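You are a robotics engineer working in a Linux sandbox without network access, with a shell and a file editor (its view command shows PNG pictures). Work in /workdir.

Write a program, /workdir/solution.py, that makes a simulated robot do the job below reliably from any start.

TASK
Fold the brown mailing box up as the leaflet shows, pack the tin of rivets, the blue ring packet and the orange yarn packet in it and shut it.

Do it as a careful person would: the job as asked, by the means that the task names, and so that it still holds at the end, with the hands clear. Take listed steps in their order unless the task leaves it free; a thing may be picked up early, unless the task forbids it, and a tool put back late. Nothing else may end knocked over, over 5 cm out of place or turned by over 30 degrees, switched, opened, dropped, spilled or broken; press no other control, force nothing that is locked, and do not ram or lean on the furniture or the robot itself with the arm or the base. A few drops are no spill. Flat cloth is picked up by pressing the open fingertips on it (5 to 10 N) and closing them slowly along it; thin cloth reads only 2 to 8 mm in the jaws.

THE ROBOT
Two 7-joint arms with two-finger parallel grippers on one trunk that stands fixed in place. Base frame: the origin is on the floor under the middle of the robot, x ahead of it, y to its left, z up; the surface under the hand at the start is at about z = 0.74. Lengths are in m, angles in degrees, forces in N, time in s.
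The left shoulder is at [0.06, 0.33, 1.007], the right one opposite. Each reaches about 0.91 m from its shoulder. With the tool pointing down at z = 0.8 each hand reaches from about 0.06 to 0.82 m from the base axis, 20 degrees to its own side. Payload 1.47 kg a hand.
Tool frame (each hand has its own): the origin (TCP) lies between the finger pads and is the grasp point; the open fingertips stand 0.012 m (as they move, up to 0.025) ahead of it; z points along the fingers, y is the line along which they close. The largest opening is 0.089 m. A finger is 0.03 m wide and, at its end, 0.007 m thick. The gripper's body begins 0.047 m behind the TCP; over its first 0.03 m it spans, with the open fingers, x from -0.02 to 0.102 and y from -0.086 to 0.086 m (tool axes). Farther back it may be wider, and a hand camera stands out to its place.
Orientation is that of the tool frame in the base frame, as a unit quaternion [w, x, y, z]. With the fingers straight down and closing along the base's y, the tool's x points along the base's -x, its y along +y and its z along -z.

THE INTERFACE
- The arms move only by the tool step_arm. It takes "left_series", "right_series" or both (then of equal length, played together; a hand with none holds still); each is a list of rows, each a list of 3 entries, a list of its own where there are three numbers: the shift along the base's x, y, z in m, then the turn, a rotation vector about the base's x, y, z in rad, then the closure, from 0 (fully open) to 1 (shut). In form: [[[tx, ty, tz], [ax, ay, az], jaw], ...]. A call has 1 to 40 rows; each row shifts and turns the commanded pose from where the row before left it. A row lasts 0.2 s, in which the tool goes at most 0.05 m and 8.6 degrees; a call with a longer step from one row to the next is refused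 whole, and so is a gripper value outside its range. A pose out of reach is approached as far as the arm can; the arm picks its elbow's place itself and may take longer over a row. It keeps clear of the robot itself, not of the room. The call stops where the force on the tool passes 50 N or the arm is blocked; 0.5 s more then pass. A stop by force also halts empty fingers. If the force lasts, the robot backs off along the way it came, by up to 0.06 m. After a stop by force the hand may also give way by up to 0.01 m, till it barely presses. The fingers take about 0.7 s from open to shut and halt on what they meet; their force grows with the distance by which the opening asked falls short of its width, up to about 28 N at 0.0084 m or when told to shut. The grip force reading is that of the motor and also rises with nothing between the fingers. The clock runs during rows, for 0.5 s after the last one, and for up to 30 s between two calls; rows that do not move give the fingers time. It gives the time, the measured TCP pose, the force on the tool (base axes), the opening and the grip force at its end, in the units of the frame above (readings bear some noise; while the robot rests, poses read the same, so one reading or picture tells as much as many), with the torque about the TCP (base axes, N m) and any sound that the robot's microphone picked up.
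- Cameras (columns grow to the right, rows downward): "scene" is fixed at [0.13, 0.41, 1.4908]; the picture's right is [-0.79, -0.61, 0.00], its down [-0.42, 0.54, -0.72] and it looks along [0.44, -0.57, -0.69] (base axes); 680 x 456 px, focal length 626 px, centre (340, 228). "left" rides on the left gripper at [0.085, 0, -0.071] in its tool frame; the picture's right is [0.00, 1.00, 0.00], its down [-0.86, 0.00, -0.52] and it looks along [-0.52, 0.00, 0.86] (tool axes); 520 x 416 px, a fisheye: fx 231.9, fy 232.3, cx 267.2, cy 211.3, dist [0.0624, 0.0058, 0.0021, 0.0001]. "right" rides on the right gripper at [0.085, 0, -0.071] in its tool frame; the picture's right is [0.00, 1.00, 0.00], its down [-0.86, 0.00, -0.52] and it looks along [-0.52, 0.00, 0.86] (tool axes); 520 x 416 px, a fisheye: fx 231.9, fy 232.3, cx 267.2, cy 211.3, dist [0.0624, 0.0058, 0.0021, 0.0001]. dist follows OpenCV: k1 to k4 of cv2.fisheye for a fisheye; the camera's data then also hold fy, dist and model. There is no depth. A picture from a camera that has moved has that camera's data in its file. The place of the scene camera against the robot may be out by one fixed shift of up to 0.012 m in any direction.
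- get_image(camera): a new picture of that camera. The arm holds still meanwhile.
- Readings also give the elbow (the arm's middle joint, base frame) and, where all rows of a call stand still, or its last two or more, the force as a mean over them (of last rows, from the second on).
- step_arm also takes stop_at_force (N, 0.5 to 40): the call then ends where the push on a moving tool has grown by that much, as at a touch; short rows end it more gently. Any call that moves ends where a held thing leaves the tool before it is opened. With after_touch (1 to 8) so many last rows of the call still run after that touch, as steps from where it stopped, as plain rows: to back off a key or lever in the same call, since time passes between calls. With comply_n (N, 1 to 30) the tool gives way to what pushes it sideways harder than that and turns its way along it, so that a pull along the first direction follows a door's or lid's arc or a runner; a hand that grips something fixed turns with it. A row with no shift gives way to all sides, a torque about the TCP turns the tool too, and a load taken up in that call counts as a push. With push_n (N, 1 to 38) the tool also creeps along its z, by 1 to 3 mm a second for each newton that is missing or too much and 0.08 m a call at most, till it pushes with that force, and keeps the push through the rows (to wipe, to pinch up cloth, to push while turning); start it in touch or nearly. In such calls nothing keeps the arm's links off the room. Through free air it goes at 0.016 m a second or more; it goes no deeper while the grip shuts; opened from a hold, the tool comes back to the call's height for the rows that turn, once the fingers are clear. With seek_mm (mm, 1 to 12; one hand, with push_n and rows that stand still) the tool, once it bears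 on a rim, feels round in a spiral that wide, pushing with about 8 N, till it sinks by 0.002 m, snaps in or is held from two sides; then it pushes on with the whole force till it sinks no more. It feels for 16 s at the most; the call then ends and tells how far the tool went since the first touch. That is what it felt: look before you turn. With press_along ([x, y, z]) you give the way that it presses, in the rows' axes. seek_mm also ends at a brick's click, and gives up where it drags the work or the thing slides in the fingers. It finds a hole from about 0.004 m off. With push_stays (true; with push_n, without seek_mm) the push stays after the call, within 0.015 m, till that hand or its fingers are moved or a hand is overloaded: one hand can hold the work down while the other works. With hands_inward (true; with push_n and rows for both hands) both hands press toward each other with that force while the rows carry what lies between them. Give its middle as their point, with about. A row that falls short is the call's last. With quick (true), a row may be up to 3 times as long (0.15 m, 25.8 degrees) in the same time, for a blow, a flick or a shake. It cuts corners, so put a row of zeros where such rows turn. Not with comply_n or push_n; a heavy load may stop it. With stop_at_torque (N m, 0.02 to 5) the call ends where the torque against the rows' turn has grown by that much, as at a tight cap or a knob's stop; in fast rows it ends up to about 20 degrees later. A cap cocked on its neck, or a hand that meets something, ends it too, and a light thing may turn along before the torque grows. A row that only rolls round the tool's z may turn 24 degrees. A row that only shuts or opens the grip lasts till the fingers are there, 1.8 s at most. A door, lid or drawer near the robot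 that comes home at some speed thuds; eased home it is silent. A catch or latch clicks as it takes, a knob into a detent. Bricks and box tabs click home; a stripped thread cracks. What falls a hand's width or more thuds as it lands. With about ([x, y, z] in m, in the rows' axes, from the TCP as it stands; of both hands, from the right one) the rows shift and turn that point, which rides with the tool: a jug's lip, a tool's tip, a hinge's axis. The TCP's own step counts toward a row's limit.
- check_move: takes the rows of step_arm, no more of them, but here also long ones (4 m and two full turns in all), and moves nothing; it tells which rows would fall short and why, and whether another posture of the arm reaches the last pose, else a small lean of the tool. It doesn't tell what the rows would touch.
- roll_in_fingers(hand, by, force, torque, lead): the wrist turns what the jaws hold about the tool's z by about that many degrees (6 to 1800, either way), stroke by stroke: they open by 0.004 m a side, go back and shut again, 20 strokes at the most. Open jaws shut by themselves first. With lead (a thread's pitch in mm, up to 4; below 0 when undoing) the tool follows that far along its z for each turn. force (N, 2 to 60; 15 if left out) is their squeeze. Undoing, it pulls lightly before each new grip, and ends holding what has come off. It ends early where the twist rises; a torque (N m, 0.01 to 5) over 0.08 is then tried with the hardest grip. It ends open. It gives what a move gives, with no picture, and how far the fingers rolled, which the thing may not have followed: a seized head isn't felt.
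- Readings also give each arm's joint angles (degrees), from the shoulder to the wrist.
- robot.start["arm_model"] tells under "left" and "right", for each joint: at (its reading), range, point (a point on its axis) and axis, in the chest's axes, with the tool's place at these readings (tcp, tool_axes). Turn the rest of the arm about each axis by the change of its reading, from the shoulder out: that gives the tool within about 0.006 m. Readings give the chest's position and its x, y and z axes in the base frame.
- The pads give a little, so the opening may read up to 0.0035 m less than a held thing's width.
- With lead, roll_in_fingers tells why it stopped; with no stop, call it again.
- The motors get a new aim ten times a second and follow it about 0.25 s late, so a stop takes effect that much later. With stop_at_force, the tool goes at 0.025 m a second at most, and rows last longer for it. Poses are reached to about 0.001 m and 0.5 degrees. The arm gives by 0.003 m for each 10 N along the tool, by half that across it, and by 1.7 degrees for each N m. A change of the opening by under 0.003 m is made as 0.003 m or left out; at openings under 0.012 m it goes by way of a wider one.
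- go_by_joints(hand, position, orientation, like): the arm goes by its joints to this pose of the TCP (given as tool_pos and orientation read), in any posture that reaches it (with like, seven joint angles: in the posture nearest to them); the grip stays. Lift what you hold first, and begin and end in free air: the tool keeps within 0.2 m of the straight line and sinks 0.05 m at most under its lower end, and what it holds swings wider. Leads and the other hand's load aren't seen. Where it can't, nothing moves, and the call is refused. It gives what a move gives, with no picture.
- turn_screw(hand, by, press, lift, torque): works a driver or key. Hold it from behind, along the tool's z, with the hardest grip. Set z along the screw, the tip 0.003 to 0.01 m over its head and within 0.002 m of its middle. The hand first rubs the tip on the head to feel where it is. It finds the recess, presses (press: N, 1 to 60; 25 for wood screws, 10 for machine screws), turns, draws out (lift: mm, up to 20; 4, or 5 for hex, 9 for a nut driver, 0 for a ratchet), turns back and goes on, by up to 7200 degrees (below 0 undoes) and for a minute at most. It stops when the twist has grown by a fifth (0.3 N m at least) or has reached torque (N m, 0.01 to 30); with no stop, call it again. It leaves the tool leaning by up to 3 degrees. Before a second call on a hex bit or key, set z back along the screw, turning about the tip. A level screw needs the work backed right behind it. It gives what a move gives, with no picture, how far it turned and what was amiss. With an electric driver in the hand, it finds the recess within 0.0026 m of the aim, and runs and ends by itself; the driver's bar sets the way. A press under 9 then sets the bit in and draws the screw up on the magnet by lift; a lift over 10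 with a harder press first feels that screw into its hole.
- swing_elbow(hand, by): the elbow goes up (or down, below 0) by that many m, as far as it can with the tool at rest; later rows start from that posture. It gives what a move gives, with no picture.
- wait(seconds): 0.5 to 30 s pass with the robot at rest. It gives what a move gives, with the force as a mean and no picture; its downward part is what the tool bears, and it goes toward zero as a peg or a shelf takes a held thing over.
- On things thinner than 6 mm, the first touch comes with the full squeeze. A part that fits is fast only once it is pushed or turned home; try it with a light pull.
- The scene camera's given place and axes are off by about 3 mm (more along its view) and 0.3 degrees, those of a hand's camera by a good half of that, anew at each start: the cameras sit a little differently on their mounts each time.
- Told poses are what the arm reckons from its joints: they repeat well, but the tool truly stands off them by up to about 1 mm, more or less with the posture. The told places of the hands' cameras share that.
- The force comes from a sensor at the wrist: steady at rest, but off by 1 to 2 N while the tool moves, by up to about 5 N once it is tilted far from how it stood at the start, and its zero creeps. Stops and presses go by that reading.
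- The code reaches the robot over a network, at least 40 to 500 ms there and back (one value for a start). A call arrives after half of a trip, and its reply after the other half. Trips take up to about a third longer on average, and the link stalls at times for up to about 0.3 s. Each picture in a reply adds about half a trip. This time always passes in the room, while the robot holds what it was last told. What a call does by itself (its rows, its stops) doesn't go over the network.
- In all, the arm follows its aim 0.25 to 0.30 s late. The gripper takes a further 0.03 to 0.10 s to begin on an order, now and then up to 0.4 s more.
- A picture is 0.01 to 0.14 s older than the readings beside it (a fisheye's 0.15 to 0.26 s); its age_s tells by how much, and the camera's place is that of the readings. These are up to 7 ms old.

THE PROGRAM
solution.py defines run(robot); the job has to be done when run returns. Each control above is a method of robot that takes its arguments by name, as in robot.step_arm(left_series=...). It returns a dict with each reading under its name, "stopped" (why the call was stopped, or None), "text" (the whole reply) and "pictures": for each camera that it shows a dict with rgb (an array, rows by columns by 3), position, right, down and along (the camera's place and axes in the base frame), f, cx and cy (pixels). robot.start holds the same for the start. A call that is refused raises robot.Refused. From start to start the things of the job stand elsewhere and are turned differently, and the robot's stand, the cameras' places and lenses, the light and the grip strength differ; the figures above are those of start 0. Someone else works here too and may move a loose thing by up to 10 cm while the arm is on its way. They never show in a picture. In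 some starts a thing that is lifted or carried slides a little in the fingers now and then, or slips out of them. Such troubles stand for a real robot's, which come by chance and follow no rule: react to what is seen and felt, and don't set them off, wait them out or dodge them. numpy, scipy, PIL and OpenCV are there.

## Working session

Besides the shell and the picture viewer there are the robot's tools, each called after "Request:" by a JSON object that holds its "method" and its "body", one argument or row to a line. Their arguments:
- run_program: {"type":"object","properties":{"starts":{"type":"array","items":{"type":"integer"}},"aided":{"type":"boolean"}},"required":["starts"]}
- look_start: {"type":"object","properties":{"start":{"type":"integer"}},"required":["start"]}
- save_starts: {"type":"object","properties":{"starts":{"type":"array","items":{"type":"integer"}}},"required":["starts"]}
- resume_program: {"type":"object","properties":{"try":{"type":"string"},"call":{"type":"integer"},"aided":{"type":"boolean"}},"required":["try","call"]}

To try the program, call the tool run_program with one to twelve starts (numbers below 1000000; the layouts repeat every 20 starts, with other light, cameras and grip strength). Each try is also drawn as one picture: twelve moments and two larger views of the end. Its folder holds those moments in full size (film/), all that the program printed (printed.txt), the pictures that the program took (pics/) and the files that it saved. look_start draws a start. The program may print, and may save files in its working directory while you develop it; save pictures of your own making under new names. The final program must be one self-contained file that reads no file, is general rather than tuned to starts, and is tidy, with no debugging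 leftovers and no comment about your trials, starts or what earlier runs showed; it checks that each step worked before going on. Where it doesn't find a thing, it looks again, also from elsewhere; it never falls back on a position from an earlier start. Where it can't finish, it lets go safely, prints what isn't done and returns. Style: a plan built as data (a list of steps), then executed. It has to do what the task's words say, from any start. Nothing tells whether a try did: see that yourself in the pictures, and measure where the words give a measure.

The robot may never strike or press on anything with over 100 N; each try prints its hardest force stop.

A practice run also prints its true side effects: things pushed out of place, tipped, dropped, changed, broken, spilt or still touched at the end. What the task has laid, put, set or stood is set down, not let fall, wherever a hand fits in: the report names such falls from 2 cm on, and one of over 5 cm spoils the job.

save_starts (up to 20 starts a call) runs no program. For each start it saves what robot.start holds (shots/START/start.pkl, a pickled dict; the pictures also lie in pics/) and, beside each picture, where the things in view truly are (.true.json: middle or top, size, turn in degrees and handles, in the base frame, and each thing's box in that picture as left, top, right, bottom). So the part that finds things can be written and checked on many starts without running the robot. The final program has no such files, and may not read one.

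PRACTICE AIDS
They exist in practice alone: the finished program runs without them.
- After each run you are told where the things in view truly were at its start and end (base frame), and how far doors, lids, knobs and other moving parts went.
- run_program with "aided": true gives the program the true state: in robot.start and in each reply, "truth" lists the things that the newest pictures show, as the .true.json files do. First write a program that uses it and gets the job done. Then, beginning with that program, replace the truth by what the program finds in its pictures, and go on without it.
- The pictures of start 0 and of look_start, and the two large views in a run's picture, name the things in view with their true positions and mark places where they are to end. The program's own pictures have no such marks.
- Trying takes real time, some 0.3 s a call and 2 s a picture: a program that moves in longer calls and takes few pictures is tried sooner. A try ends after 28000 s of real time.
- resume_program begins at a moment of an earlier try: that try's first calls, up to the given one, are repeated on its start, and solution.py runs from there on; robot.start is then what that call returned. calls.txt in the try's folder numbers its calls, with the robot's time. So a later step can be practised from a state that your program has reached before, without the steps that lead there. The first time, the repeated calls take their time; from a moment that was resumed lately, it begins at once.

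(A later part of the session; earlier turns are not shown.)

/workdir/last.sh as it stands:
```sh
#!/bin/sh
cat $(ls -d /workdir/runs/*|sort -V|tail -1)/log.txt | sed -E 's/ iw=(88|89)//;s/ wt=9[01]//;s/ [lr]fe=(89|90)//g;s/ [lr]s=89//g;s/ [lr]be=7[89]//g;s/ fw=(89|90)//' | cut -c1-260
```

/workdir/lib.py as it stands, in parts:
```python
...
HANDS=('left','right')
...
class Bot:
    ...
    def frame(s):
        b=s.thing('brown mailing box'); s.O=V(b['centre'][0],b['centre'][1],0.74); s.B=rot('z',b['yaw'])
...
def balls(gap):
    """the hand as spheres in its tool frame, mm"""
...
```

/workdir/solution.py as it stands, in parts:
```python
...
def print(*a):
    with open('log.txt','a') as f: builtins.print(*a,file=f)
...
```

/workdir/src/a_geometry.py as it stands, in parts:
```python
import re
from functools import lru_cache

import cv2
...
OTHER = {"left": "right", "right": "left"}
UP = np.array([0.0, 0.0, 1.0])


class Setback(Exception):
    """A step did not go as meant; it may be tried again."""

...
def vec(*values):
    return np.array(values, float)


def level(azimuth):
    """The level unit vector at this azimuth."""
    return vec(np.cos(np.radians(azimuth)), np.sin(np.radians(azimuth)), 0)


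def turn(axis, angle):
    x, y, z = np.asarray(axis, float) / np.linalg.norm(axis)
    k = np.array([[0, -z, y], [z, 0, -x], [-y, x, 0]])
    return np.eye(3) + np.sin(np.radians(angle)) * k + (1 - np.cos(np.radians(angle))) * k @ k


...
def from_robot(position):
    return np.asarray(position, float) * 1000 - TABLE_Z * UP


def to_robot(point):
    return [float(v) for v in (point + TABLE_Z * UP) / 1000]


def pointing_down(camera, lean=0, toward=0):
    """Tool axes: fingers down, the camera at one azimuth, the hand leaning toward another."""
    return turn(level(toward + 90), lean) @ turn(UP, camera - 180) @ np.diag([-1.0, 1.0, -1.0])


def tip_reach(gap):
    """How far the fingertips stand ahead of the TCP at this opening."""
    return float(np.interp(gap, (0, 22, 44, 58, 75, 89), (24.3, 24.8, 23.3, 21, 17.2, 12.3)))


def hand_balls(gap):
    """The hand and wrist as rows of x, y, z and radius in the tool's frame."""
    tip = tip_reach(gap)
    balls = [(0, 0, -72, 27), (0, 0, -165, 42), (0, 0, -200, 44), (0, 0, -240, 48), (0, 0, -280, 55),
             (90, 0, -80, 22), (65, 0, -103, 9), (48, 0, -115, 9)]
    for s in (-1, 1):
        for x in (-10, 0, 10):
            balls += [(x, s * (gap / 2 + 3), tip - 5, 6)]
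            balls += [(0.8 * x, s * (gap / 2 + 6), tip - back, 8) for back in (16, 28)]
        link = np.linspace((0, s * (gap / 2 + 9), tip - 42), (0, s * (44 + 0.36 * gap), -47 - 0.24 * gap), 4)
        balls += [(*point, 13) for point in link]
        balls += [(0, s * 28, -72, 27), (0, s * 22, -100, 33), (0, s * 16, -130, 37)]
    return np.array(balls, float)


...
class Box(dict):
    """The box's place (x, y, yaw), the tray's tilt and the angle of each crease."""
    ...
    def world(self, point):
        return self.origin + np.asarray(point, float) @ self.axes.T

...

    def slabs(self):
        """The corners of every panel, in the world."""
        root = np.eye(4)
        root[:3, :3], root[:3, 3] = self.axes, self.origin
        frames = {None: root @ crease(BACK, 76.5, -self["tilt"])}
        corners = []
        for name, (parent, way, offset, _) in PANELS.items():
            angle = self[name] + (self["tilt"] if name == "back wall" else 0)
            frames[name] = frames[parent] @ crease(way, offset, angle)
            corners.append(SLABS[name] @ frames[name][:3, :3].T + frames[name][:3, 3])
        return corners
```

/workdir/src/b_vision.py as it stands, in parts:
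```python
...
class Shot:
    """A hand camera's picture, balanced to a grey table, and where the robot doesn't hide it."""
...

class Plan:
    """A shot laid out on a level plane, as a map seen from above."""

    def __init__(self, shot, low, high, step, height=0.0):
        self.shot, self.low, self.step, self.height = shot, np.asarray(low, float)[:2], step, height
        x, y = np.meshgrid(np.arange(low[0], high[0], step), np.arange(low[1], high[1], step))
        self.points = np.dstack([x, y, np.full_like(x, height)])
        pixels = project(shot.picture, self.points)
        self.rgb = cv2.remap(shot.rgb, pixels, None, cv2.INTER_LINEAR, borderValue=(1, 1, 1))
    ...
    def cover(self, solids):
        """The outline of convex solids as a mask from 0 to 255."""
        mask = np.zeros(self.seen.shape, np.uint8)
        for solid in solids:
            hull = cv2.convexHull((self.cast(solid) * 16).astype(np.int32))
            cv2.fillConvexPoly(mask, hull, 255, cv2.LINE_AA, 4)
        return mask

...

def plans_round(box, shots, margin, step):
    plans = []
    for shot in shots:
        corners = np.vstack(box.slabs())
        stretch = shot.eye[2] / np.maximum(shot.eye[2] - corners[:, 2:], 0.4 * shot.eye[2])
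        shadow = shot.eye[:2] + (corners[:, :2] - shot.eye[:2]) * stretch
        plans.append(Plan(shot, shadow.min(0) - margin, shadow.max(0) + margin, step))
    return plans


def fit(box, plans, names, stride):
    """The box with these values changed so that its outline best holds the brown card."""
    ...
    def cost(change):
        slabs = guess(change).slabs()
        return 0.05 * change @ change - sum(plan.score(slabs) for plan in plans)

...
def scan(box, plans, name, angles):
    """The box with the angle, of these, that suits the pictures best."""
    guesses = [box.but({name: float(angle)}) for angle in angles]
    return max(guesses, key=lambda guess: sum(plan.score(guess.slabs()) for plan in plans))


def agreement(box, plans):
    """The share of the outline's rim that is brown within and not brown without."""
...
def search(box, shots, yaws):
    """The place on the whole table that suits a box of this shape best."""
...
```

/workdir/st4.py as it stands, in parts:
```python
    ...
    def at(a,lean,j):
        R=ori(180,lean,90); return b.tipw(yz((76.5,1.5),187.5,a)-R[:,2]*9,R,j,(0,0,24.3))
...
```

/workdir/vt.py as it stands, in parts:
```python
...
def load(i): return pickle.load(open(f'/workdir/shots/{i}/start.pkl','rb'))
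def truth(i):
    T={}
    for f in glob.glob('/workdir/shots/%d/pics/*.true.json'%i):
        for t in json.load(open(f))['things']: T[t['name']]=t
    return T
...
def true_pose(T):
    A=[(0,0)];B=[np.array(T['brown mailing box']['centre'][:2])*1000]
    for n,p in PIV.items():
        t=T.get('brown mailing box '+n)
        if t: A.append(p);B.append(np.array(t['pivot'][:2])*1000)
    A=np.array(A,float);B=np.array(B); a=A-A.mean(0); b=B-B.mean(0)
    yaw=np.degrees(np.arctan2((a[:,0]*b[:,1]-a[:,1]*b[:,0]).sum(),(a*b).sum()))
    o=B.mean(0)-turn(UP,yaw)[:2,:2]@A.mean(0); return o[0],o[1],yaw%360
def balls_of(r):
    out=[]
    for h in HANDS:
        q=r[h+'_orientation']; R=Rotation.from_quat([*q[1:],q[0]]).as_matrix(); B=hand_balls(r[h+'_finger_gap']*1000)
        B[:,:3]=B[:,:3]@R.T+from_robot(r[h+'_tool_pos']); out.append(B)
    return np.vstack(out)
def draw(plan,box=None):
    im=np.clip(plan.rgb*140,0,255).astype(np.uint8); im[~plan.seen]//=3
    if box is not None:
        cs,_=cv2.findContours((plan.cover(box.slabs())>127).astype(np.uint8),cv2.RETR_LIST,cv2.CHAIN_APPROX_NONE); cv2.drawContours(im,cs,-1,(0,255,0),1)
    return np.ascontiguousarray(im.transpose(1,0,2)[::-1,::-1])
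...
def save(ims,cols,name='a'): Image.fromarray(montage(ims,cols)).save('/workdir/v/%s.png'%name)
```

```bash
cd /workdir; sed -n '/^def run/,$p' runs/037_start14/solution.py; sed -n '/^def run/,$p' runs/036_start14/solution.py;  sed -n '/^def run/,$p' runs/035_start14/solution.py; cut -c1-230 runs/037_start14/log.txt | sed -E 's/ iw=(88|89)//;s/ wt=9[01]//;s/ [lr]fe=(89|90)//g;s/ [lr]s=89//g;s/ [lr]be=7[89]//g;s/ fw=(89|90)//'; grep -h -o "[^']*out of reach[^']*" runs/*/log.txt | head -3; grep -h STOPPED runs/*/log.txt | sort | uniq -c | sort -rn | cut -c1-250| head; python - <<'E'
exec(open('vt.py').read())
T=truth(9); print([t for n,t in T.items() if 'leaf' in n]); S=load(3); print([k for k in S.keys()]); print([np.round(load(i)['chest position'],3) for i in range(0,20,3)]); print([np.round(load(i)['right_tool_pos'],3) for i in range(0,20,3)])
E
```

```text
def run(robot):
    b=begin(robot,'036','wings'); b.frame()
    b.go('left',(0,-90,120),ori(270,20,-90))
    b.go('right',(0,200,130),HOLD['right'],1)
    hold(b,'right',(0,150),22)
    tilt_tray(b); b.pic('left')
    b.go('right',[(0,150,130),(0,300,170)]); b.pic('left'); b.pic('scene'); mark(b,'tilted')
    R=ori(270,10,-90)
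    t=ang(b,'back wall'); t=35 if np.isnan(t) else t
    b.go('left',[tilted((0,-73,75),t)]+[tilted((0,-73,47),a) for a in np.linspace(t,0,4)],R,step=0.02,still=1); b.state('down')
    b.go('left',(0,-73,110),still=3); b.pic('left'); b.pic('scene'); mark(b,'down')
def run(robot):
    b=begin(robot,'035','flat'); b.frame(); print(b.r['right_joint angles'],b.r['left_joint angles'])
    b.jump('right',(-80,230,130),ori(90,22,180))
    hold(b,'left',(0,168),22)
    refold(b,90,(-71,222),(-1,0),38.5,165,8); print(b.r['right_joint angles'])
    b.go('right',(0,300,130),ori(180,5,90))
    b.go('left',[(0,168,120),(0,0,120)]); b.pic('left'); b.frame(); mark(b,'wings')
    hold(b,'left',(0,-25),18)
    raise_by_flap(b)
    b.go('left',[(0,-25,90),(0,-110,90)]); b.pic('left'); b.pic('scene'); b.frame(); mark(b,'raised')
def run(robot):
    b=begin(robot,'034','wing1'); b.frame()
    b.go('right',[(65,222,45),(65,222,100),(-70,222,100)],ori(90))
    fold(b,90,(-71,198),(-71,222),(-1,0),38.5,165,8); mark(b,'wing2')
    b.go('right',(-35,290,110),ori(180,5,90))
    b.go('left',[(0,168,30),(20,175,30)]); hold(b,'left',(20,175),26)
    fold(b,180,(-35,264),(-35,264),(0,1),37,120,2,gap=34); mark(b,'flap')
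    b.go('left',(0,170,140)); b.pic('left'); b.pic('right'); mark(b,'flat')
  hold [11.1  1.8 31.4] [-1.1 -2.5 17.8]
tilt0      t524 l[ -3.7 -88.4  17.9] F[ 0.5 -9.7  1.1] r[ -1.2 153.1   8. ] F[-0.6  2.9 18.1] box [-2.  3.  2.] 176.0 t0 fw=91 lf=65 llw=95 rlw=99
tilt10     t525 l[ -3.5 -82.4  43.2] F[ 0.3 -8.8  2.5] r[ -1.2 153.2   8. ] F[-0.7  3.  18.1] box [-2.  5. 14.] 176.0 t10 bw=10 fw=91 lf=65 llw=95 rlw=99
tilt25     t526 l[ -3.5 -67.1  79.6] F[  2.  -11.7   5.2] r[ -1.1 153.4   8. ] F[-0.8  3.5 17.8] box [-3. 10. 35.] 176.0 t23 bw=18 fw=91 lf=65 lid=5 llw=95 rlw=99
tilt40     t528 l[ -5.  -43.7 112.6] F[  3.7 -14.7  10.4] r[ -1.2 154.4   8. ] F[-0.9  5.  17.3] box [-4. 20. 55.] 176.0 t36 bw=25 fw=91 iw=93 lbe=80 lf=65 lid=11 llw=95 rbe=80 rlw=99 wt=86
tilt55     t530 l[ -4.4  -5.5 134.7] F[-0.1 -3.6  6.7] r[ -1.2 154.6   8. ] F[-0.7  4.9 17.8] box [-4. 36. 64.] 176.0 t54 bw=54 fw=91 iw=96 lbe=86 lf=65 llw=95 rbe=86 rlw=99 wt=84
tilt70     t532 l[ -3.5  32.3 149.7] F[ 0.8 -1.6  6.7] r[ -1.2 154.6   8. ] F[-0.7  4.8 17.8] box [-3. 54. 73.] 176.0 t69 bw=69 fw=91 iw=96 lbe=88 lf=65 llw=95 rbe=88 rlw=99 wt=84
tilt82     t533 l[ -2.6  63.4 154.3] F[-0.5 -0.3  6.9] r[ -1.2 154.5   8. ] F[-0.6  4.9 18. ] box [-3. 69. 77.] 176.0 t81 bw=81 fw=91 iw=96 lbe=89 lf=65 llw=95 rbe=89 rlw=99 wt=84
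tilt92     t534 l[ -2.2  89.5 155.5] F[0.7 0.  9.2] r[ -1.2 154.5   8. ] F[-0.6  4.9 17.9] box [-2. 82. 78.] 176.0 t91 bw=90 iw=96 lbe=90 llw=95 rbe=90 rlw=99 wt=84
held       t543 l[ -2.2  89.4 155.5] F[0.5 0.1 9.2] r[ -1.2 154.4   8. ] F[-0.8  4.8 17.9] box [-2. 82. 78.] 176.0 t91 bw=90 iw=96 lbe=90 llw=95 rbe=90 rlw=99 wt=84
back       t545 l[ -4.9 -37.9 110.8] F[-3.2 -2.6  4.1] r[ -1.3 154.3   8. ] F[ 0.   4.9 18.5] box [-4. 22. 50.] 176.0 t40 bw=40 fw=91 iw=96 lbe=84 lf=65 llw=95 rbe=84 rlw=99 wt=84
free       t546 l[ -0.6 -66.1 133. ] F[-0.1  1.1  0.1] r[ -1.3 154.4   8. ] F[-0.1  4.5 18.6] box [-4. 22. 50.] 176.0 t40 bw=40 iw=96 lbe=84 lf=65 llw=95 rbe=84 rlw=99 wt=84
== tilted @236 t548 l[ -1.  -66.  132.8] F[-0.1  1.  -0.3] r[  0.4 299.5 170.3] F[-0.5 -0.4  0. ] box [-3. 22. 50.] 176.0 t40 iw=96 lbe=84 lf=65 llw=95 rbe=84 rlw=99 wt=84
down       t552 l[ -0.9 -71.4  47.4] F[-0.1  0.7 -0.4] r[  0.1 299.2 170.3] F[-0.3 -0.4 -0.1] box [-4. 10.  1.] 176.0 t0 bw=41 iw=96 lbe=85 lf=65 llw=95 rbe=85 wt=84
== down @240 t554 l[ -0.9 -72.2 111. ] F[ 0.   1.1 -0.2] r[  0.1 299.1 170.3] F[-0.5 -0.4  0. ] box [-4. 10.  1.] 176.0 t0 iw=96 lbe=85 lf=65 llw=95 rbe=85 rlw=99 wt=84
right hand out of reach, approached as far as the arm can: row 2 (row 2: joint 6 at its end (1 is at the shoulder); short by 0.009 m and 6.0 degrees)
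right hand out of reach, approached as far as the arm can: row 1 (row 1: joint 6 at its end (1 is at the shoulder); short by 0.005 m and 3.0 degrees)
right hand out of reach, approached as far as the arm can: row 11 (row 11: joint 6 at its end (1 is at the shoulder); short by 0.007 m and 2.0 degrees)
      2 STOPPED stopped in row 1 (right hand): the held thing left the tool; the commanded pose is now the measured one
      1 STOPPED stopped in row 8 (left hand): the arm was blocked; the commanded pose is now the measured one
      1 STOPPED stopped in row 4 (left hand): the held thing left the tool; the commanded pose is now the measured one
      1 STOPPED stopped in row 3 (left hand): the arm was blocked; the commanded pose is now the measured one
      1 STOPPED stopped in row 2 (right hand): the held thing left the tool; the commanded pose is now the measured one
      1 STOPPED stopped in row 2 (left hand): the force on the tool passed its limit at 50 N (the readings are from after the stop); the commanded pose is now the measured one
      1 STOPPED stopped in row 1 (left hand): the force on the tool passed its limit at 50 N (the readings are from after the stop); the commanded pose is now the measured one
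[{'name': 'box folding leaflet', 'centre': [0.702, -0.088, 0.873], 'size': [0.42, 0.193, 0.265], 'yaw': -94.0, 'tilt': 0, 'foot_top_z': [0.74, 1.005], 'box': [5, 223, 201, 378]}]
['stopped', 'text', 'time', 'left_tool_pos', 'left_orientation', 'left_wrist_force', 'left_wrist_torque', 'left_finger_gap', 'left_finger_force', 'left_joint angles', 'left_elbow', 'right_tool_pos', 'right_orientation', 'right_wrist_force', 'right_wrist_torque', 'right_finger_gap', 'right_finger_force', 'right_joint angles', 'right_elbow', 'chest position', 'chest axes', 'pictures', 'arm_model']
[array([ 0.  , -0.  ,  1.01]), array([-0.  , -0.  ,  1.01]), array([-0.  , -0.  ,  1.01]), array([-0.  ,  0.  ,  1.01]), array([-0.  , -0.  ,  1.01]), array([ 0.  , -0.  ,  1.01]), array([-0.  , -0.  ,  1.01])]
[array([ 0.46, -0.18,  0.97]), array([ 0.39, -0.25,  1.08]), array([ 0.49, -0.13,  1.  ]), array([ 0.46, -0.01,  1.05]), array([ 0.45, -0.09,  1.02]), array([ 0.44, -0.15,  1.06]), array([ 0.41, -0.21,  1.08])]
```

```bash
cd /workdir; python - <<'E'
s=open('src/a_geometry.py').read()
s=s.replace('''import re
from functools''','''import re
from collections import namedtuple
from functools''')
s=s.replace('''UP = np.array([0.0, 0.0, 1.0])
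''','''UP = np.array([0.0, 0.0, 1.0])
WIDEST = 88.8

Pose = namedtuple("Pose", "place axes gap")
''')
s=s.replace('''def hand_balls(gap):
    """The hand and wrist as rows of x, y, z and radius in the tool's frame."""
    tip = tip_reach(gap)
''','''def hand_balls(pose):
    """The hand and wrist as rows of x, y, z and radius."""
    gap, tip = pose.gap, tip_reach(pose.gap)
''')
s=s.replace('''    return np.array(balls, float)
''','''    balls = np.array(balls, float)
    return np.column_stack([pose.place + balls[:, :3] @ pose.axes.T, balls[:, 3]])
''')
s=s.replace('''    def slabs(self):''','''    def tip(self, point, axes, gap=0.0, offset=(0, 0)):
        """The pose that brings the fingers' end to a point of the box, the tool's axes being these."""
        axes = self.axes @ axes
        return Pose(self.world(point) - axes @ vec(*offset, tip_reach(gap)), axes, gap)

    def pad(self, point, axes, gap, way):
        """Likewise for the end of the pad that stands this way from the other."""
        return self.tip(point, axes, gap, (0, np.sign(axes[:, 1] @ level(way)) * gap / 2))

    def heel(self, point, axes):
        """Likewise for the corner of the shut fingers that points away from the camera."""
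        return self.tip(point, axes, 0.0, (-15, 0))

    def slabs(self):''')
open('src/a_geometry.py','w').write(s)
s=open('src/b_vision.py').read()
s=s.replace('class Plan:','class Chart:').replace('Plan(','Chart(').replace('plans_round','charts_round').replace('plans','charts').replace('plan.','chart.').replace('for plan in','for chart in')
s=s.rstrip()+'''


def table_edge(shots, beyond):
    """The x of the table's front edge, short of a place that is on the table."""
    xs, steps = np.arange(100.0, beyond, 4), []
    for shot in shots:
        chart = Chart(shot, (xs[0], -450), (beyond, 350), 4)
        light = np.where(chart.seen & (np.abs(chart.warmth) < 0.3), np.log(chart.rgb.mean(2)), np.nan)
        steps.append(light[:, 6:] - light[:, :-6])
    steps = np.vstack(steps)
    known = np.isfinite(steps).sum(0)
    if known.max() < 40:
        raise Setback("the table's edge is not in view")
    rising = ((steps > 0.15).sum(0) > 0.6 * known) & (known >= 40)
    return xs[3:-3][rising].max() if rising.any() else xs[3:-3][known >= 40].min()


def clutter(box, shots, edge):
    """Points of the coloured things that lie on the table to the left of the box."""
    points = []
    for shot in shots:
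        chart = Chart(shot, (edge, box["y"]), (edge + 500, 450), 4)
        coloured = chart.seen & (np.abs(chart.warmth) > 0.45) & (chart.rgb.max(2) > 0.25)
        own = cv2.dilate(chart.cover(box.slabs()), np.ones((7, 7))) > 0
        others = cv2.morphologyEx((coloured & ~own).astype(np.uint8), cv2.MORPH_OPEN, np.ones((3, 3)))
        points.append(chart.points[others > 0][:, :2])
    return np.vstack(points)
'''
open('src/b_vision.py','w').write(s)
s=open('vt.py').read()
s=s.replace('''B=hand_balls(r[h+'_finger_gap']*1000)
        B[:,:3]=B[:,:3]@R.T+from_robot(r[h+'_tool_pos']); out.append(B)''','''out.append(hand_balls(Pose(from_robot(r[h+'_tool_pos']),R,r[h+'_finger_gap']*1000)))''')
open('vt.py','w').write(s)
E
cat > t2.py <<'E'
exec(open('vt.py').read())
E={**dict.fromkeys((0,4),400),**dict.fromkeys((8,10,13,16,17,19),350),**dict.fromkeys((6,11,12,18),300),**dict.fromkeys((1,2,3,5),250),**dict.fromkeys((7,9,14,15),200)}
for i in range(20):
    S=load(i); tp=true_pose(truth(i)); b=Box(x=tp[0],y=tp[1],yaw=tp[2])
    shots=[Shot(S['pictures'][h],balls_of(S)) for h in ('right','left')]
    e=table_edge(shots,b['x']-60); P=clutter(b,shots,e); xc=max(e+140,400); Q=P[np.abs(P[:,0]-xc)<110]
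    print(i,E[i],e,len(P),Q[:,1].min() if len(Q) else None,np.round(tp),np.round(S['right_orientation'],2),np.round(S['left_tool_pos'],2),np.round(S['right_tool_pos'],2))
E
python t2.py
```

```text
0 400 404.0 3329 99.40593701947562 [ 569. -113.  158.] [0. 0. 1. 0.] [0.49 0.21 0.97] [ 0.46 -0.18  0.97]
1 250 260.0 4611 54.959254644995326 [ 467. -189.  209.] [0. 0. 1. 0.] [0.43 0.17 1.  ] [ 0.44 -0.16  1.05]
2 250 256.0 5554 44.66869082758063 [ 471. -219.  164.] [0. 0. 1. 0.] [0.42 0.19 1.04] [ 0.44 -0.16  1.04]
3 250 264.0 6487 -4.303382032198385 [ 424. -256.  183.] [0. 0. 1. 0.] [0.46 0.08 0.98] [ 0.39 -0.25  1.08]
4 400 408.0 3771 -17.77013202496829 [ 665. -262.  187.] [0. 0. 1. 0.] [0.44 0.14 1.02] [ 0.39 -0.25  1.06]
5 250 256.0 6404 -11.367801425716635 [ 414. -255.  148.] [ 0. -0.  1.  0.] [0.43 0.16 1.03] [ 0.38 -0.26  1.07]
6 300 308.0 3209 186.24955565456955 [ 542. -166.  231.] [0. 0. 1. 0.] [0.49 0.31 1.04] [ 0.49 -0.13  1.  ]
7 200 208.0 4675 37.72640325016715 [ 410. -202.  147.] [0. 0. 1. 0.] [0.43 0.18 1.07] [ 0.42 -0.19  1.02]
8 350 356.0 6275 18.863058634978017 [ 619. -349.  184.] [0. 0. 1. 0.] [0.45 0.09 1.03] [ 0.42 -0.3   1.03]
9 200 208.0 2850 213.66332608142477 [402. -54. 178.] [0. 0. 1. 0.] [0.38 0.33 1.08] [ 0.46 -0.01  1.05]
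10 350 260.0 5081 86.11746062452846 [ 481. -214.  191.] [-0. -0.  1. -0.] [0.38 0.1  1.07] [ 0.43 -0.18  1.07]
11 300 308.0 2591 226.12814404810277 [524. -74. 146.] [0. 0. 1. 0.] [0.39 0.24 1.08] [ 0.52 -0.09  0.99]
12 300 308.0 2269 124.82509407657864 [461. -75. 178.] [ 0. -0.  1.  0.] [0.4  0.33 1.06] [ 0.45 -0.09  1.02]
13 350 360.0 6426 7.78087351552017 [ 576. -316.  175.] [ 0. -0.  1.  0.] [0.48 0.12 0.99] [ 0.41 -0.22  1.07]
14 200 260.0 3128 149.93801000949222 [ 496. -154.  180.] [0. 0. 1. 0.] [0.44 0.26 1.04] [ 0.43 -0.17  1.  ]
15 200 212.0 4206 62.33303120931612 [ 416. -178.  148.] [ 0. -0.  1.  0.] [0.42 0.19 1.06] [ 0.44 -0.15  1.06]
16 350 360.0 3877 40.715323546087944 [ 503. -243.  191.] [0. 0. 1. 0.] [0.38 0.11 1.07] [ 0.45 -0.29  0.97]
17 350 356.0 4316 -19.204761130964755 [ 561. -275.  201.] [ 0.  0.  1. -0.] [0.43 0.16 1.04] [ 0.46 -0.29  1.02]
18 300 308.0 5499 69.44573654598594 [ 623. -187.  169.] [0. 0. 1. 0.] [0.43 0.18 1.04] [ 0.41 -0.21  1.08]
19 350 360.0 2721 78.64453503241498 [ 511. -177.  181.] [-0.  0.  1.  0.] [0.48 0.24 0.98] [ 0.44 -0.14  1.04]
```

```bash
cd /workdir; cat > t2.py <<'E'
exec(open('vt.py').read())
import warnings; warnings.simplefilter('ignore')
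E={**dict.fromkeys((0,4),400),**dict.fromkeys((8,10,13,16,17,19),350),**dict.fromkeys((6,11,12,18),300),**dict.fromkeys((1,2,3,5),250),**dict.fromkeys((7,9,14,15),200)}
ims=[]
for i in range(20):
    S=load(i); tp=true_pose(truth(i)); b=Box(x=tp[0],y=tp[1],yaw=tp[2])
    shots=[Shot(S['pictures'][h],balls_of(S)) for h in ('right','left')]
    xs,steps=np.arange(100.,b['x']-60,4),[]
    for shot in shots:
        chart = Chart(shot, (xs[0], -450), (b['x']-60, 350), 4)
        light = np.where((chart.seen & (np.abs(chart.warmth) < 0.3))[...,None], np.log(chart.rgb), np.nan)
        steps.append(light[:, 4:] - light[:, :-4])
        if i in (10,14,12,18): ims.append(draw(Chart(shot,(100,-450),(560,350),2)))
    steps=np.vstack(steps); n=np.isfinite(steps[...,0]).sum(0); m=np.abs(np.nanmedian(steps,0)).max(1); x=xs[2:-2]
    on=(x>E[i]+20)&(n>=40); at=(np.abs(x-E[i])<12)&(n>=40)
    print(i,E[i],'edge %.3f'%(m[at].max() if at.any() else -1),'table %.3f at %d'%(m[on].max(),x[on][m[on].argmax()]),'first seen',x[n>=40].min())
save(ims,4)
E
python t2.py
```

```text
0 400 edge 0.705 table 0.017 at 492 first seen 268.0
1 250 edge 0.663 table 0.028 at 364 first seen 212.0
2 250 edge 0.635 table 0.030 at 364 first seen 208.0
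3 250 edge 0.619 table 0.012 at 300 first seen 160.0
4 400 edge 0.793 table 0.015 at 492 first seen 168.0
5 250 edge 0.644 table 0.013 at 304 first seen 156.0
6 300 edge 0.884 table 0.035 at 440 first seen 280.0
7 200 edge 0.112 table 0.008 at 328 first seen 204.0
8 350 edge 0.380 table 0.040 at 528 first seen 216.0
9 200 edge 0.800 table 0.022 at 320 first seen 152.0
10 350 edge 0.023 table 0.046 at 400 first seen 148.0
11 300 edge 0.376 table 0.014 at 404 first seen 176.0
12 300 edge 0.444 table 0.036 at 384 first seen 176.0
13 350 edge 0.529 table 0.029 at 500 first seen 184.0
14 200 edge -1.000 table 0.702 at 252 first seen 224.0
15 200 edge 0.572 table 0.012 at 252 first seen 204.0
16 350 edge 0.748 table 0.035 at 376 first seen 144.0
17 350 edge 0.422 table 0.027 at 476 first seen 220.0
18 300 edge 0.432 table 0.041 at 544 first seen 180.0
19 350 edge 0.431 table 0.025 at 392 first seen 220.0
```

View /workdir/v/a.png

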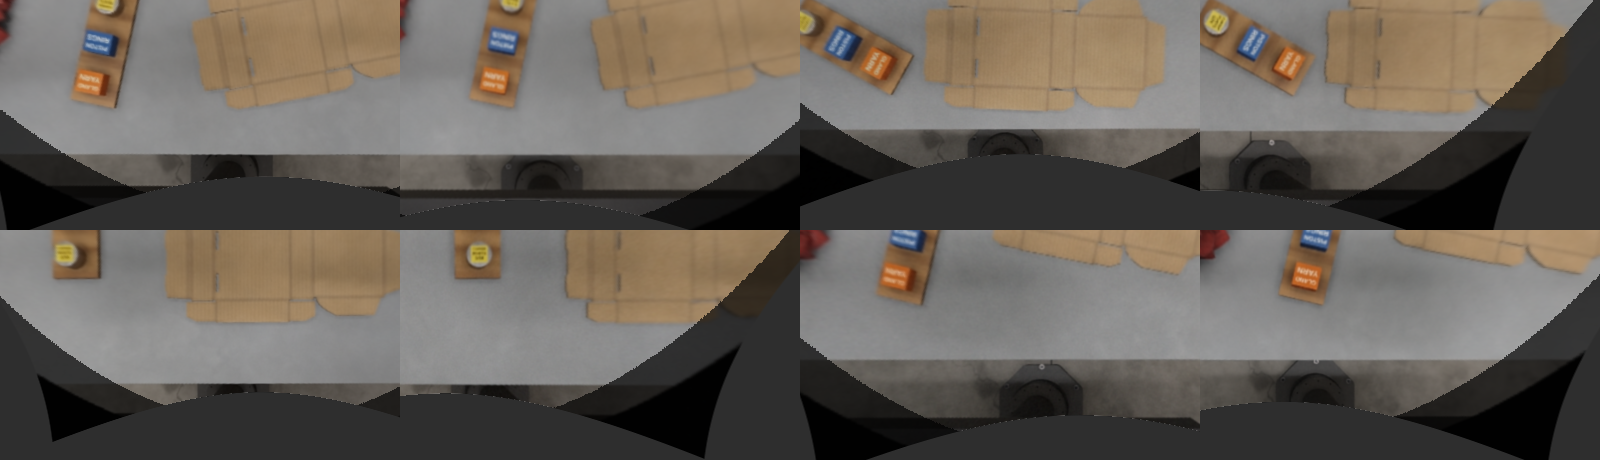

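```bash
cd /workdir
cat > src/c_hands.py <<'E'


# ---------------------------------------------------------------- the arms

class Arm:
    """One arm's joints, to pick a posture with the elbow up and the wrist unflipped."""

    def __init__(self, hand, start):
        model, chest = start["arm_model"][hand], from_robot(start["chest position"])
        self.side = 1 if hand == "right" else -1
        self.at, self.range, self.axes = (np.array(model[key]) for key in ("at", "range", "axis"))
        self.points = chest + 1000 * np.array(model["point"])
        self.tcp = chest + 1000 * np.array(model["tcp"])
        self.tool = Rotation.from_matrix(np.array(model["tool_axes"]).T).as_matrix()

    def forward(self, angles):
        """The tool's place and axes, and each joint's point and axis."""
        spin, shift, points, axes = np.eye(3), np.zeros(3), [], []
        for point, axis, change in zip(self.points, self.axes, angles - self.at):
            points.append(spin @ point + shift)
            axes.append(spin @ axis)
            spin = spin @ turn(axis, change)
            shift = points[-1] - spin @ point
        return spin @ self.tcp + shift, spin @ self.tool, np.array(points), np.array(axes)

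    def solve(self, pose, angles):
        """Joint angles for a pose, found from these, and by how much they miss it."""
        for _ in range(60):
            place, tool, points, axes = self.forward(angles)
            miss = np.r_[pose.place - place, 300 * Rotation.from_matrix(pose.axes @ tool.T).as_rotvec()]
            if np.linalg.norm(miss) < 0.2:
                break
            slope = np.vstack([np.cross(axes, place - points).T, 300 * axes.T])
            change = np.degrees(slope.T @ np.linalg.solve(slope @ slope.T + 100 * np.eye(6), miss))
            angles = np.clip(angles + change * min(1, 15 / np.abs(change).max()), *self.range.T)
        return angles, np.linalg.norm(miss)

    def posture(self, pose):
        x, y, _ = pose.place - 250 * pose.axes[:, 2] - self.points[0]
        swing = self.side * np.degrees(np.arctan2(y, x))
        found = [self.solve(pose, vec(swing, 10, 0, 90, 0, 80, roll)) for roll in (-120, 0, 120)]
        return min(found, key=lambda f: 100 * f[1] + np.abs(f[0]) @ vec(0, 0, 1, 0, 0.5, 0, 0.2))[0]


def relative(start, end):
    """The shift and the rotation vector from one pose to another."""
    return end.place - start.place, Rotation.from_matrix(end.axes @ start.axes.T).as_rotvec()


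def row(start, end):
    shift, spin = relative(start, end)
    return [(shift / 1000).tolist(), spin.tolist(), float(np.clip(1 - end.gap / WIDEST, 0, 1))]


def in_steps(start, stops, step, swing):
    """Stops (each a pose by hand) with as many poses between as keep each row short."""
    frames = []
    for stop in stops:
        moves = {hand: relative(start[hand], stop[hand]) for hand in stop}
        count = int(np.ceil(max(max(np.linalg.norm(shift) / step, np.degrees(np.linalg.norm(spin)) / swing, 1)
                                for shift, spin in moves.values())))
        for share in np.arange(1, count + 1) / count:
            frames.append({hand: Pose(start[hand].place + share * shift,
                                      Rotation.from_rotvec(share * spin).as_matrix() @ start[hand].axes,
                                      stop[hand].gap) for hand, (shift, spin) in moves.items()})
        start = stop
    return frames


class Hands:
    """Both hands: where they are aimed, and what they feel and see."""

    def __init__(self, robot):
        self.robot, self.reading = robot, robot.start
        self.arms = {hand: Arm(hand, robot.start) for hand in HANDS}
        self.aim = {hand: self.pose(hand) for hand in HANDS}
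        self.zero = {hand: np.zeros(3) for hand in HANDS}
        self.heard = ""

    def pose(self, hand):
        w, x, y, z = self.reading[f"{hand}_orientation"]
        return Pose(from_robot(self.reading[f"{hand}_tool_pos"]), Rotation.from_quat([x, y, z, w]).as_matrix(),
                    1000 * self.reading[f"{hand}_finger_gap"])

    def force(self, hand):
        return vec(*self.reading[f"{hand}_wrist_force"]) - self.zero[hand]

    def tare(self, hand):
        self.zero[hand] = vec(*self.reading[f"{hand}_wrist_force"])

    def wait(self, seconds):
        self.reading = self.robot.wait(seconds=seconds)

    def shot(self, hand):
        self.reading = self.robot.get_image(camera=hand)
        return Shot(self.reading["pictures"][hand], np.vstack([hand_balls(self.pose(each)) for each in HANDS]))

    def shifted(self, hand, shift):
        return self.aim[hand]._replace(place=self.aim[hand].place + shift)

    def jump(self, hand, pose):
        """Go to a pose in free air by the joints, into a good posture."""
        x, y, z, w = Rotation.from_matrix(pose.axes).as_quat().tolist()
        self.reading = self.robot.go_by_joints(hand=hand, position=to_robot(pose.place), orientation=[w, x, y, z],
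                                               like=self.arms[hand].posture(pose).tolist())
        self.aim[hand] = self.pose(hand)._replace(gap=self.aim[hand].gap)

    def move(self, step=45, swing=8, still=0, touch=None, **ways):
        """Take either hand or both through lists of poses. Tells whether a touch of that force ended it."""
        stops = [dict(zip(ways, poses)) for poses in zip(*ways.values())]
        frames = in_steps(self.aim, stops + stops[-1:] * still, step, swing)
        options = {"stop_at_force": touch} if touch else {}
        while frames:
            batch = frames[:40]
            series = {f"{hand}_series": [row(a[hand], b[hand]) for a, b in zip([self.aim] + batch, batch)]
                      for hand in batch[0]}
            self.reading = self.robot.step_arm(**series, **options)
            self.heard += " ".join(re.findall("heard.*", self.reading["text"]))
            stopped, meant = self.reading["stopped"], {**self.aim, **batch[-1]}
            if not stopped and "out of reach" not in self.reading["text"]:
                self.aim, frames = meant, frames[40:]
                continue
            self.aim = {hand: self.pose(hand)._replace(gap=meant[hand].gap) for hand in HANDS}
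            if stopped and "left the tool" in stopped:
                rest = frames[int(re.search(r"row (\d+)", stopped)[1]) - 1:]
                frames = in_steps(self.aim, [{**meant, **frame} for frame in rest], step, swing)
            elif stopped and touch and "limit" not in stopped and "blocked" not in stopped:
                return True
            else:
                raise Setback(stopped or "a pose was out of reach")
        return False

    def ease(self, hand, pose):
        """Go gently to a pose that should be free."""
        if self.move(touch=6, still=2, **{hand: [pose]}):
            raise Setback("a hand met something on its way down")

    def rise(self, height):
        self.move(**{hand: [self.shifted(hand, UP * max(0, height - self.aim[hand].place[2]))] for hand in HANDS})
E
cat > src/d_job.py <<'E'


# ---------------------------------------------------------------- what is known of the table

PLACE = ("x", "y", "yaw")
CLEAR_HEIGHT = 225
VIEWPOINTS = [((470, 220), (470, -220)), ((430, 120), (430, -380)), ((560, 300), (560, -120))]


class Job:
    """The hands, the box as last seen, and the table."""

    def __init__(self, robot):
        self.hands = Hands(robot)
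        self.box = Box(x=500, y=-200, yaw=180)
        self.shots, self.edge = [], None

    def look_from(self, left, right):
        """Take both hands to these poses, from above, and a picture with each."""
        hands = self.hands
        hands.rise(CLEAR_HEIGHT)
        hands.move(left=[left], right=[right], still=1)
        self.shots = [hands.shot(hand) for hand in HANDS]

    def settle(self, box, creases):
        """Fit a box to the pictures; keep it if it agrees with them."""
        charts = charts_round(box, self.shots, 70, 2.0)
        for _ in range(2):
            for name, (low, high) in creases.items():
                box = scan(box, charts, name, np.arange(low, high + 1, 5))
            box = fit(box, charts, PLACE + tuple(creases), 3)
        charts = charts_round(box, self.shots, 15, 1.0)
        box = fit(box, charts, PLACE + tuple(creases), 1)
        if agreement(box, charts) > 0.8:
            self.box = box
        return self.box is box

    def find(self, creases):
        """Search the whole table for the box, from one viewpoint after another."""
        for spots in VIEWPOINTS:
            self.look_from(*(Box().tip((*spot, 270), pointing_down(0, 12, 180)) for spot in spots))
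            if self.settle(search(self.box, self.shots, range(0, 360, 5)), creases):
                return
        raise Setback("the box is not to be seen")

    def look(self, creases):
        """Measure the box's place and these creases, each within its range of angles."""
        self.look_from(left=self.box.tip((10, -150, 215), pointing_down(FAR, 5, FRONT)),
                       right=self.box.tip((10, 130, 215), pointing_down(FAR)))
        if not self.settle(self.box, creases):
            self.find(creases)
            self.look_from(left=self.box.tip((10, -150, 215), pointing_down(FAR, 5, FRONT)),
                           right=self.box.tip((10, 130, 215), pointing_down(FAR)))
            self.settle(self.box, creases)
E
sed -i 's/    return max(guesses, key=lambda guess: sum(chart.score(guess.slabs()) for chart in charts))/    return max(guesses, key=lambda guess: sum(chart.score(guess.slabs()) for chart in charts)\n               - 3 * abs(guess[name] - box[name]))/' src/b_vision.py; grep -n -A5 "^def scan" src/b_vision.py
```

```text
99:def scan(box, charts, name, angles):
100-    """The box with the angle, of these, that suits the pictures best."""
101-    guesses = [box.but({name: float(angle)}) for angle in angles]
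102-    return max(guesses, key=lambda guess: sum(chart.score(guess.slabs()) for chart in charts)
103-               - 3 * abs(guess[name] - box[name]))
104-
```

```bash
cd /workdir; cat > t3.py <<'E'
exec(open('vt.py').read())
ims=[]; D={}
for i in range(20):
    S=load(i); T=truth(i); sh=Shot(S['pictures']['left'],balls_of(S))
    for n,t in T.items():
        if not any(k in n for k in ('rivets','packet','board','shirt')) and n!='brown mailing box' or 'goal' in n: continue
        c=np.array(t['centre'][:2])*1000; h=23 if 'packet' in n or 'tin' in n else 5
        if 'board' in n: c=c+level(t['yaw'])[:2]*37
        r=5 if 'board' in n else 15
        ch=Chart(sh,c-r,c+r,1,h)
        if ch.seen.mean()<.9: continue
        p=ch.rgb.reshape(-1,3); s=p.max(1)/p.min(1); p=p[s>=np.median(s)]
        m=np.median(p,0); D.setdefault(n,[]).append([np.log(m[0]/m[1]),np.log(m[1]/m[2]),m.max()])
        if i in (1,3,9,13) and h==23: ims.append(draw(Chart(sh,c-50,c+50,.4,h)))
for n,v in D.items(): v=np.array(v); print(n,len(v),v.min(0),v.max(0))
save(ims,6)
E
python t3.py
```

```text
brown mailing box 20 [0.18 0.29 1.06] [0.22 0.34 1.3 ]
tin of rivets 20 [0.07 0.73 1.13] [0.16 1.27 1.43]
blue ring packet 20 [-0.47 -0.45  0.97] [-0.24 -0.28  1.21]
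orange yarn packet 20 [0.37 0.3  1.27] [0.58 0.9  1.61]
small picking board 16 [-0.21 -0.34  0.86] [0.33 0.48 1.14]
red club t-shirt 9 [0.91 0.09 0.49] [1.03 0.21 1.2 ]
```

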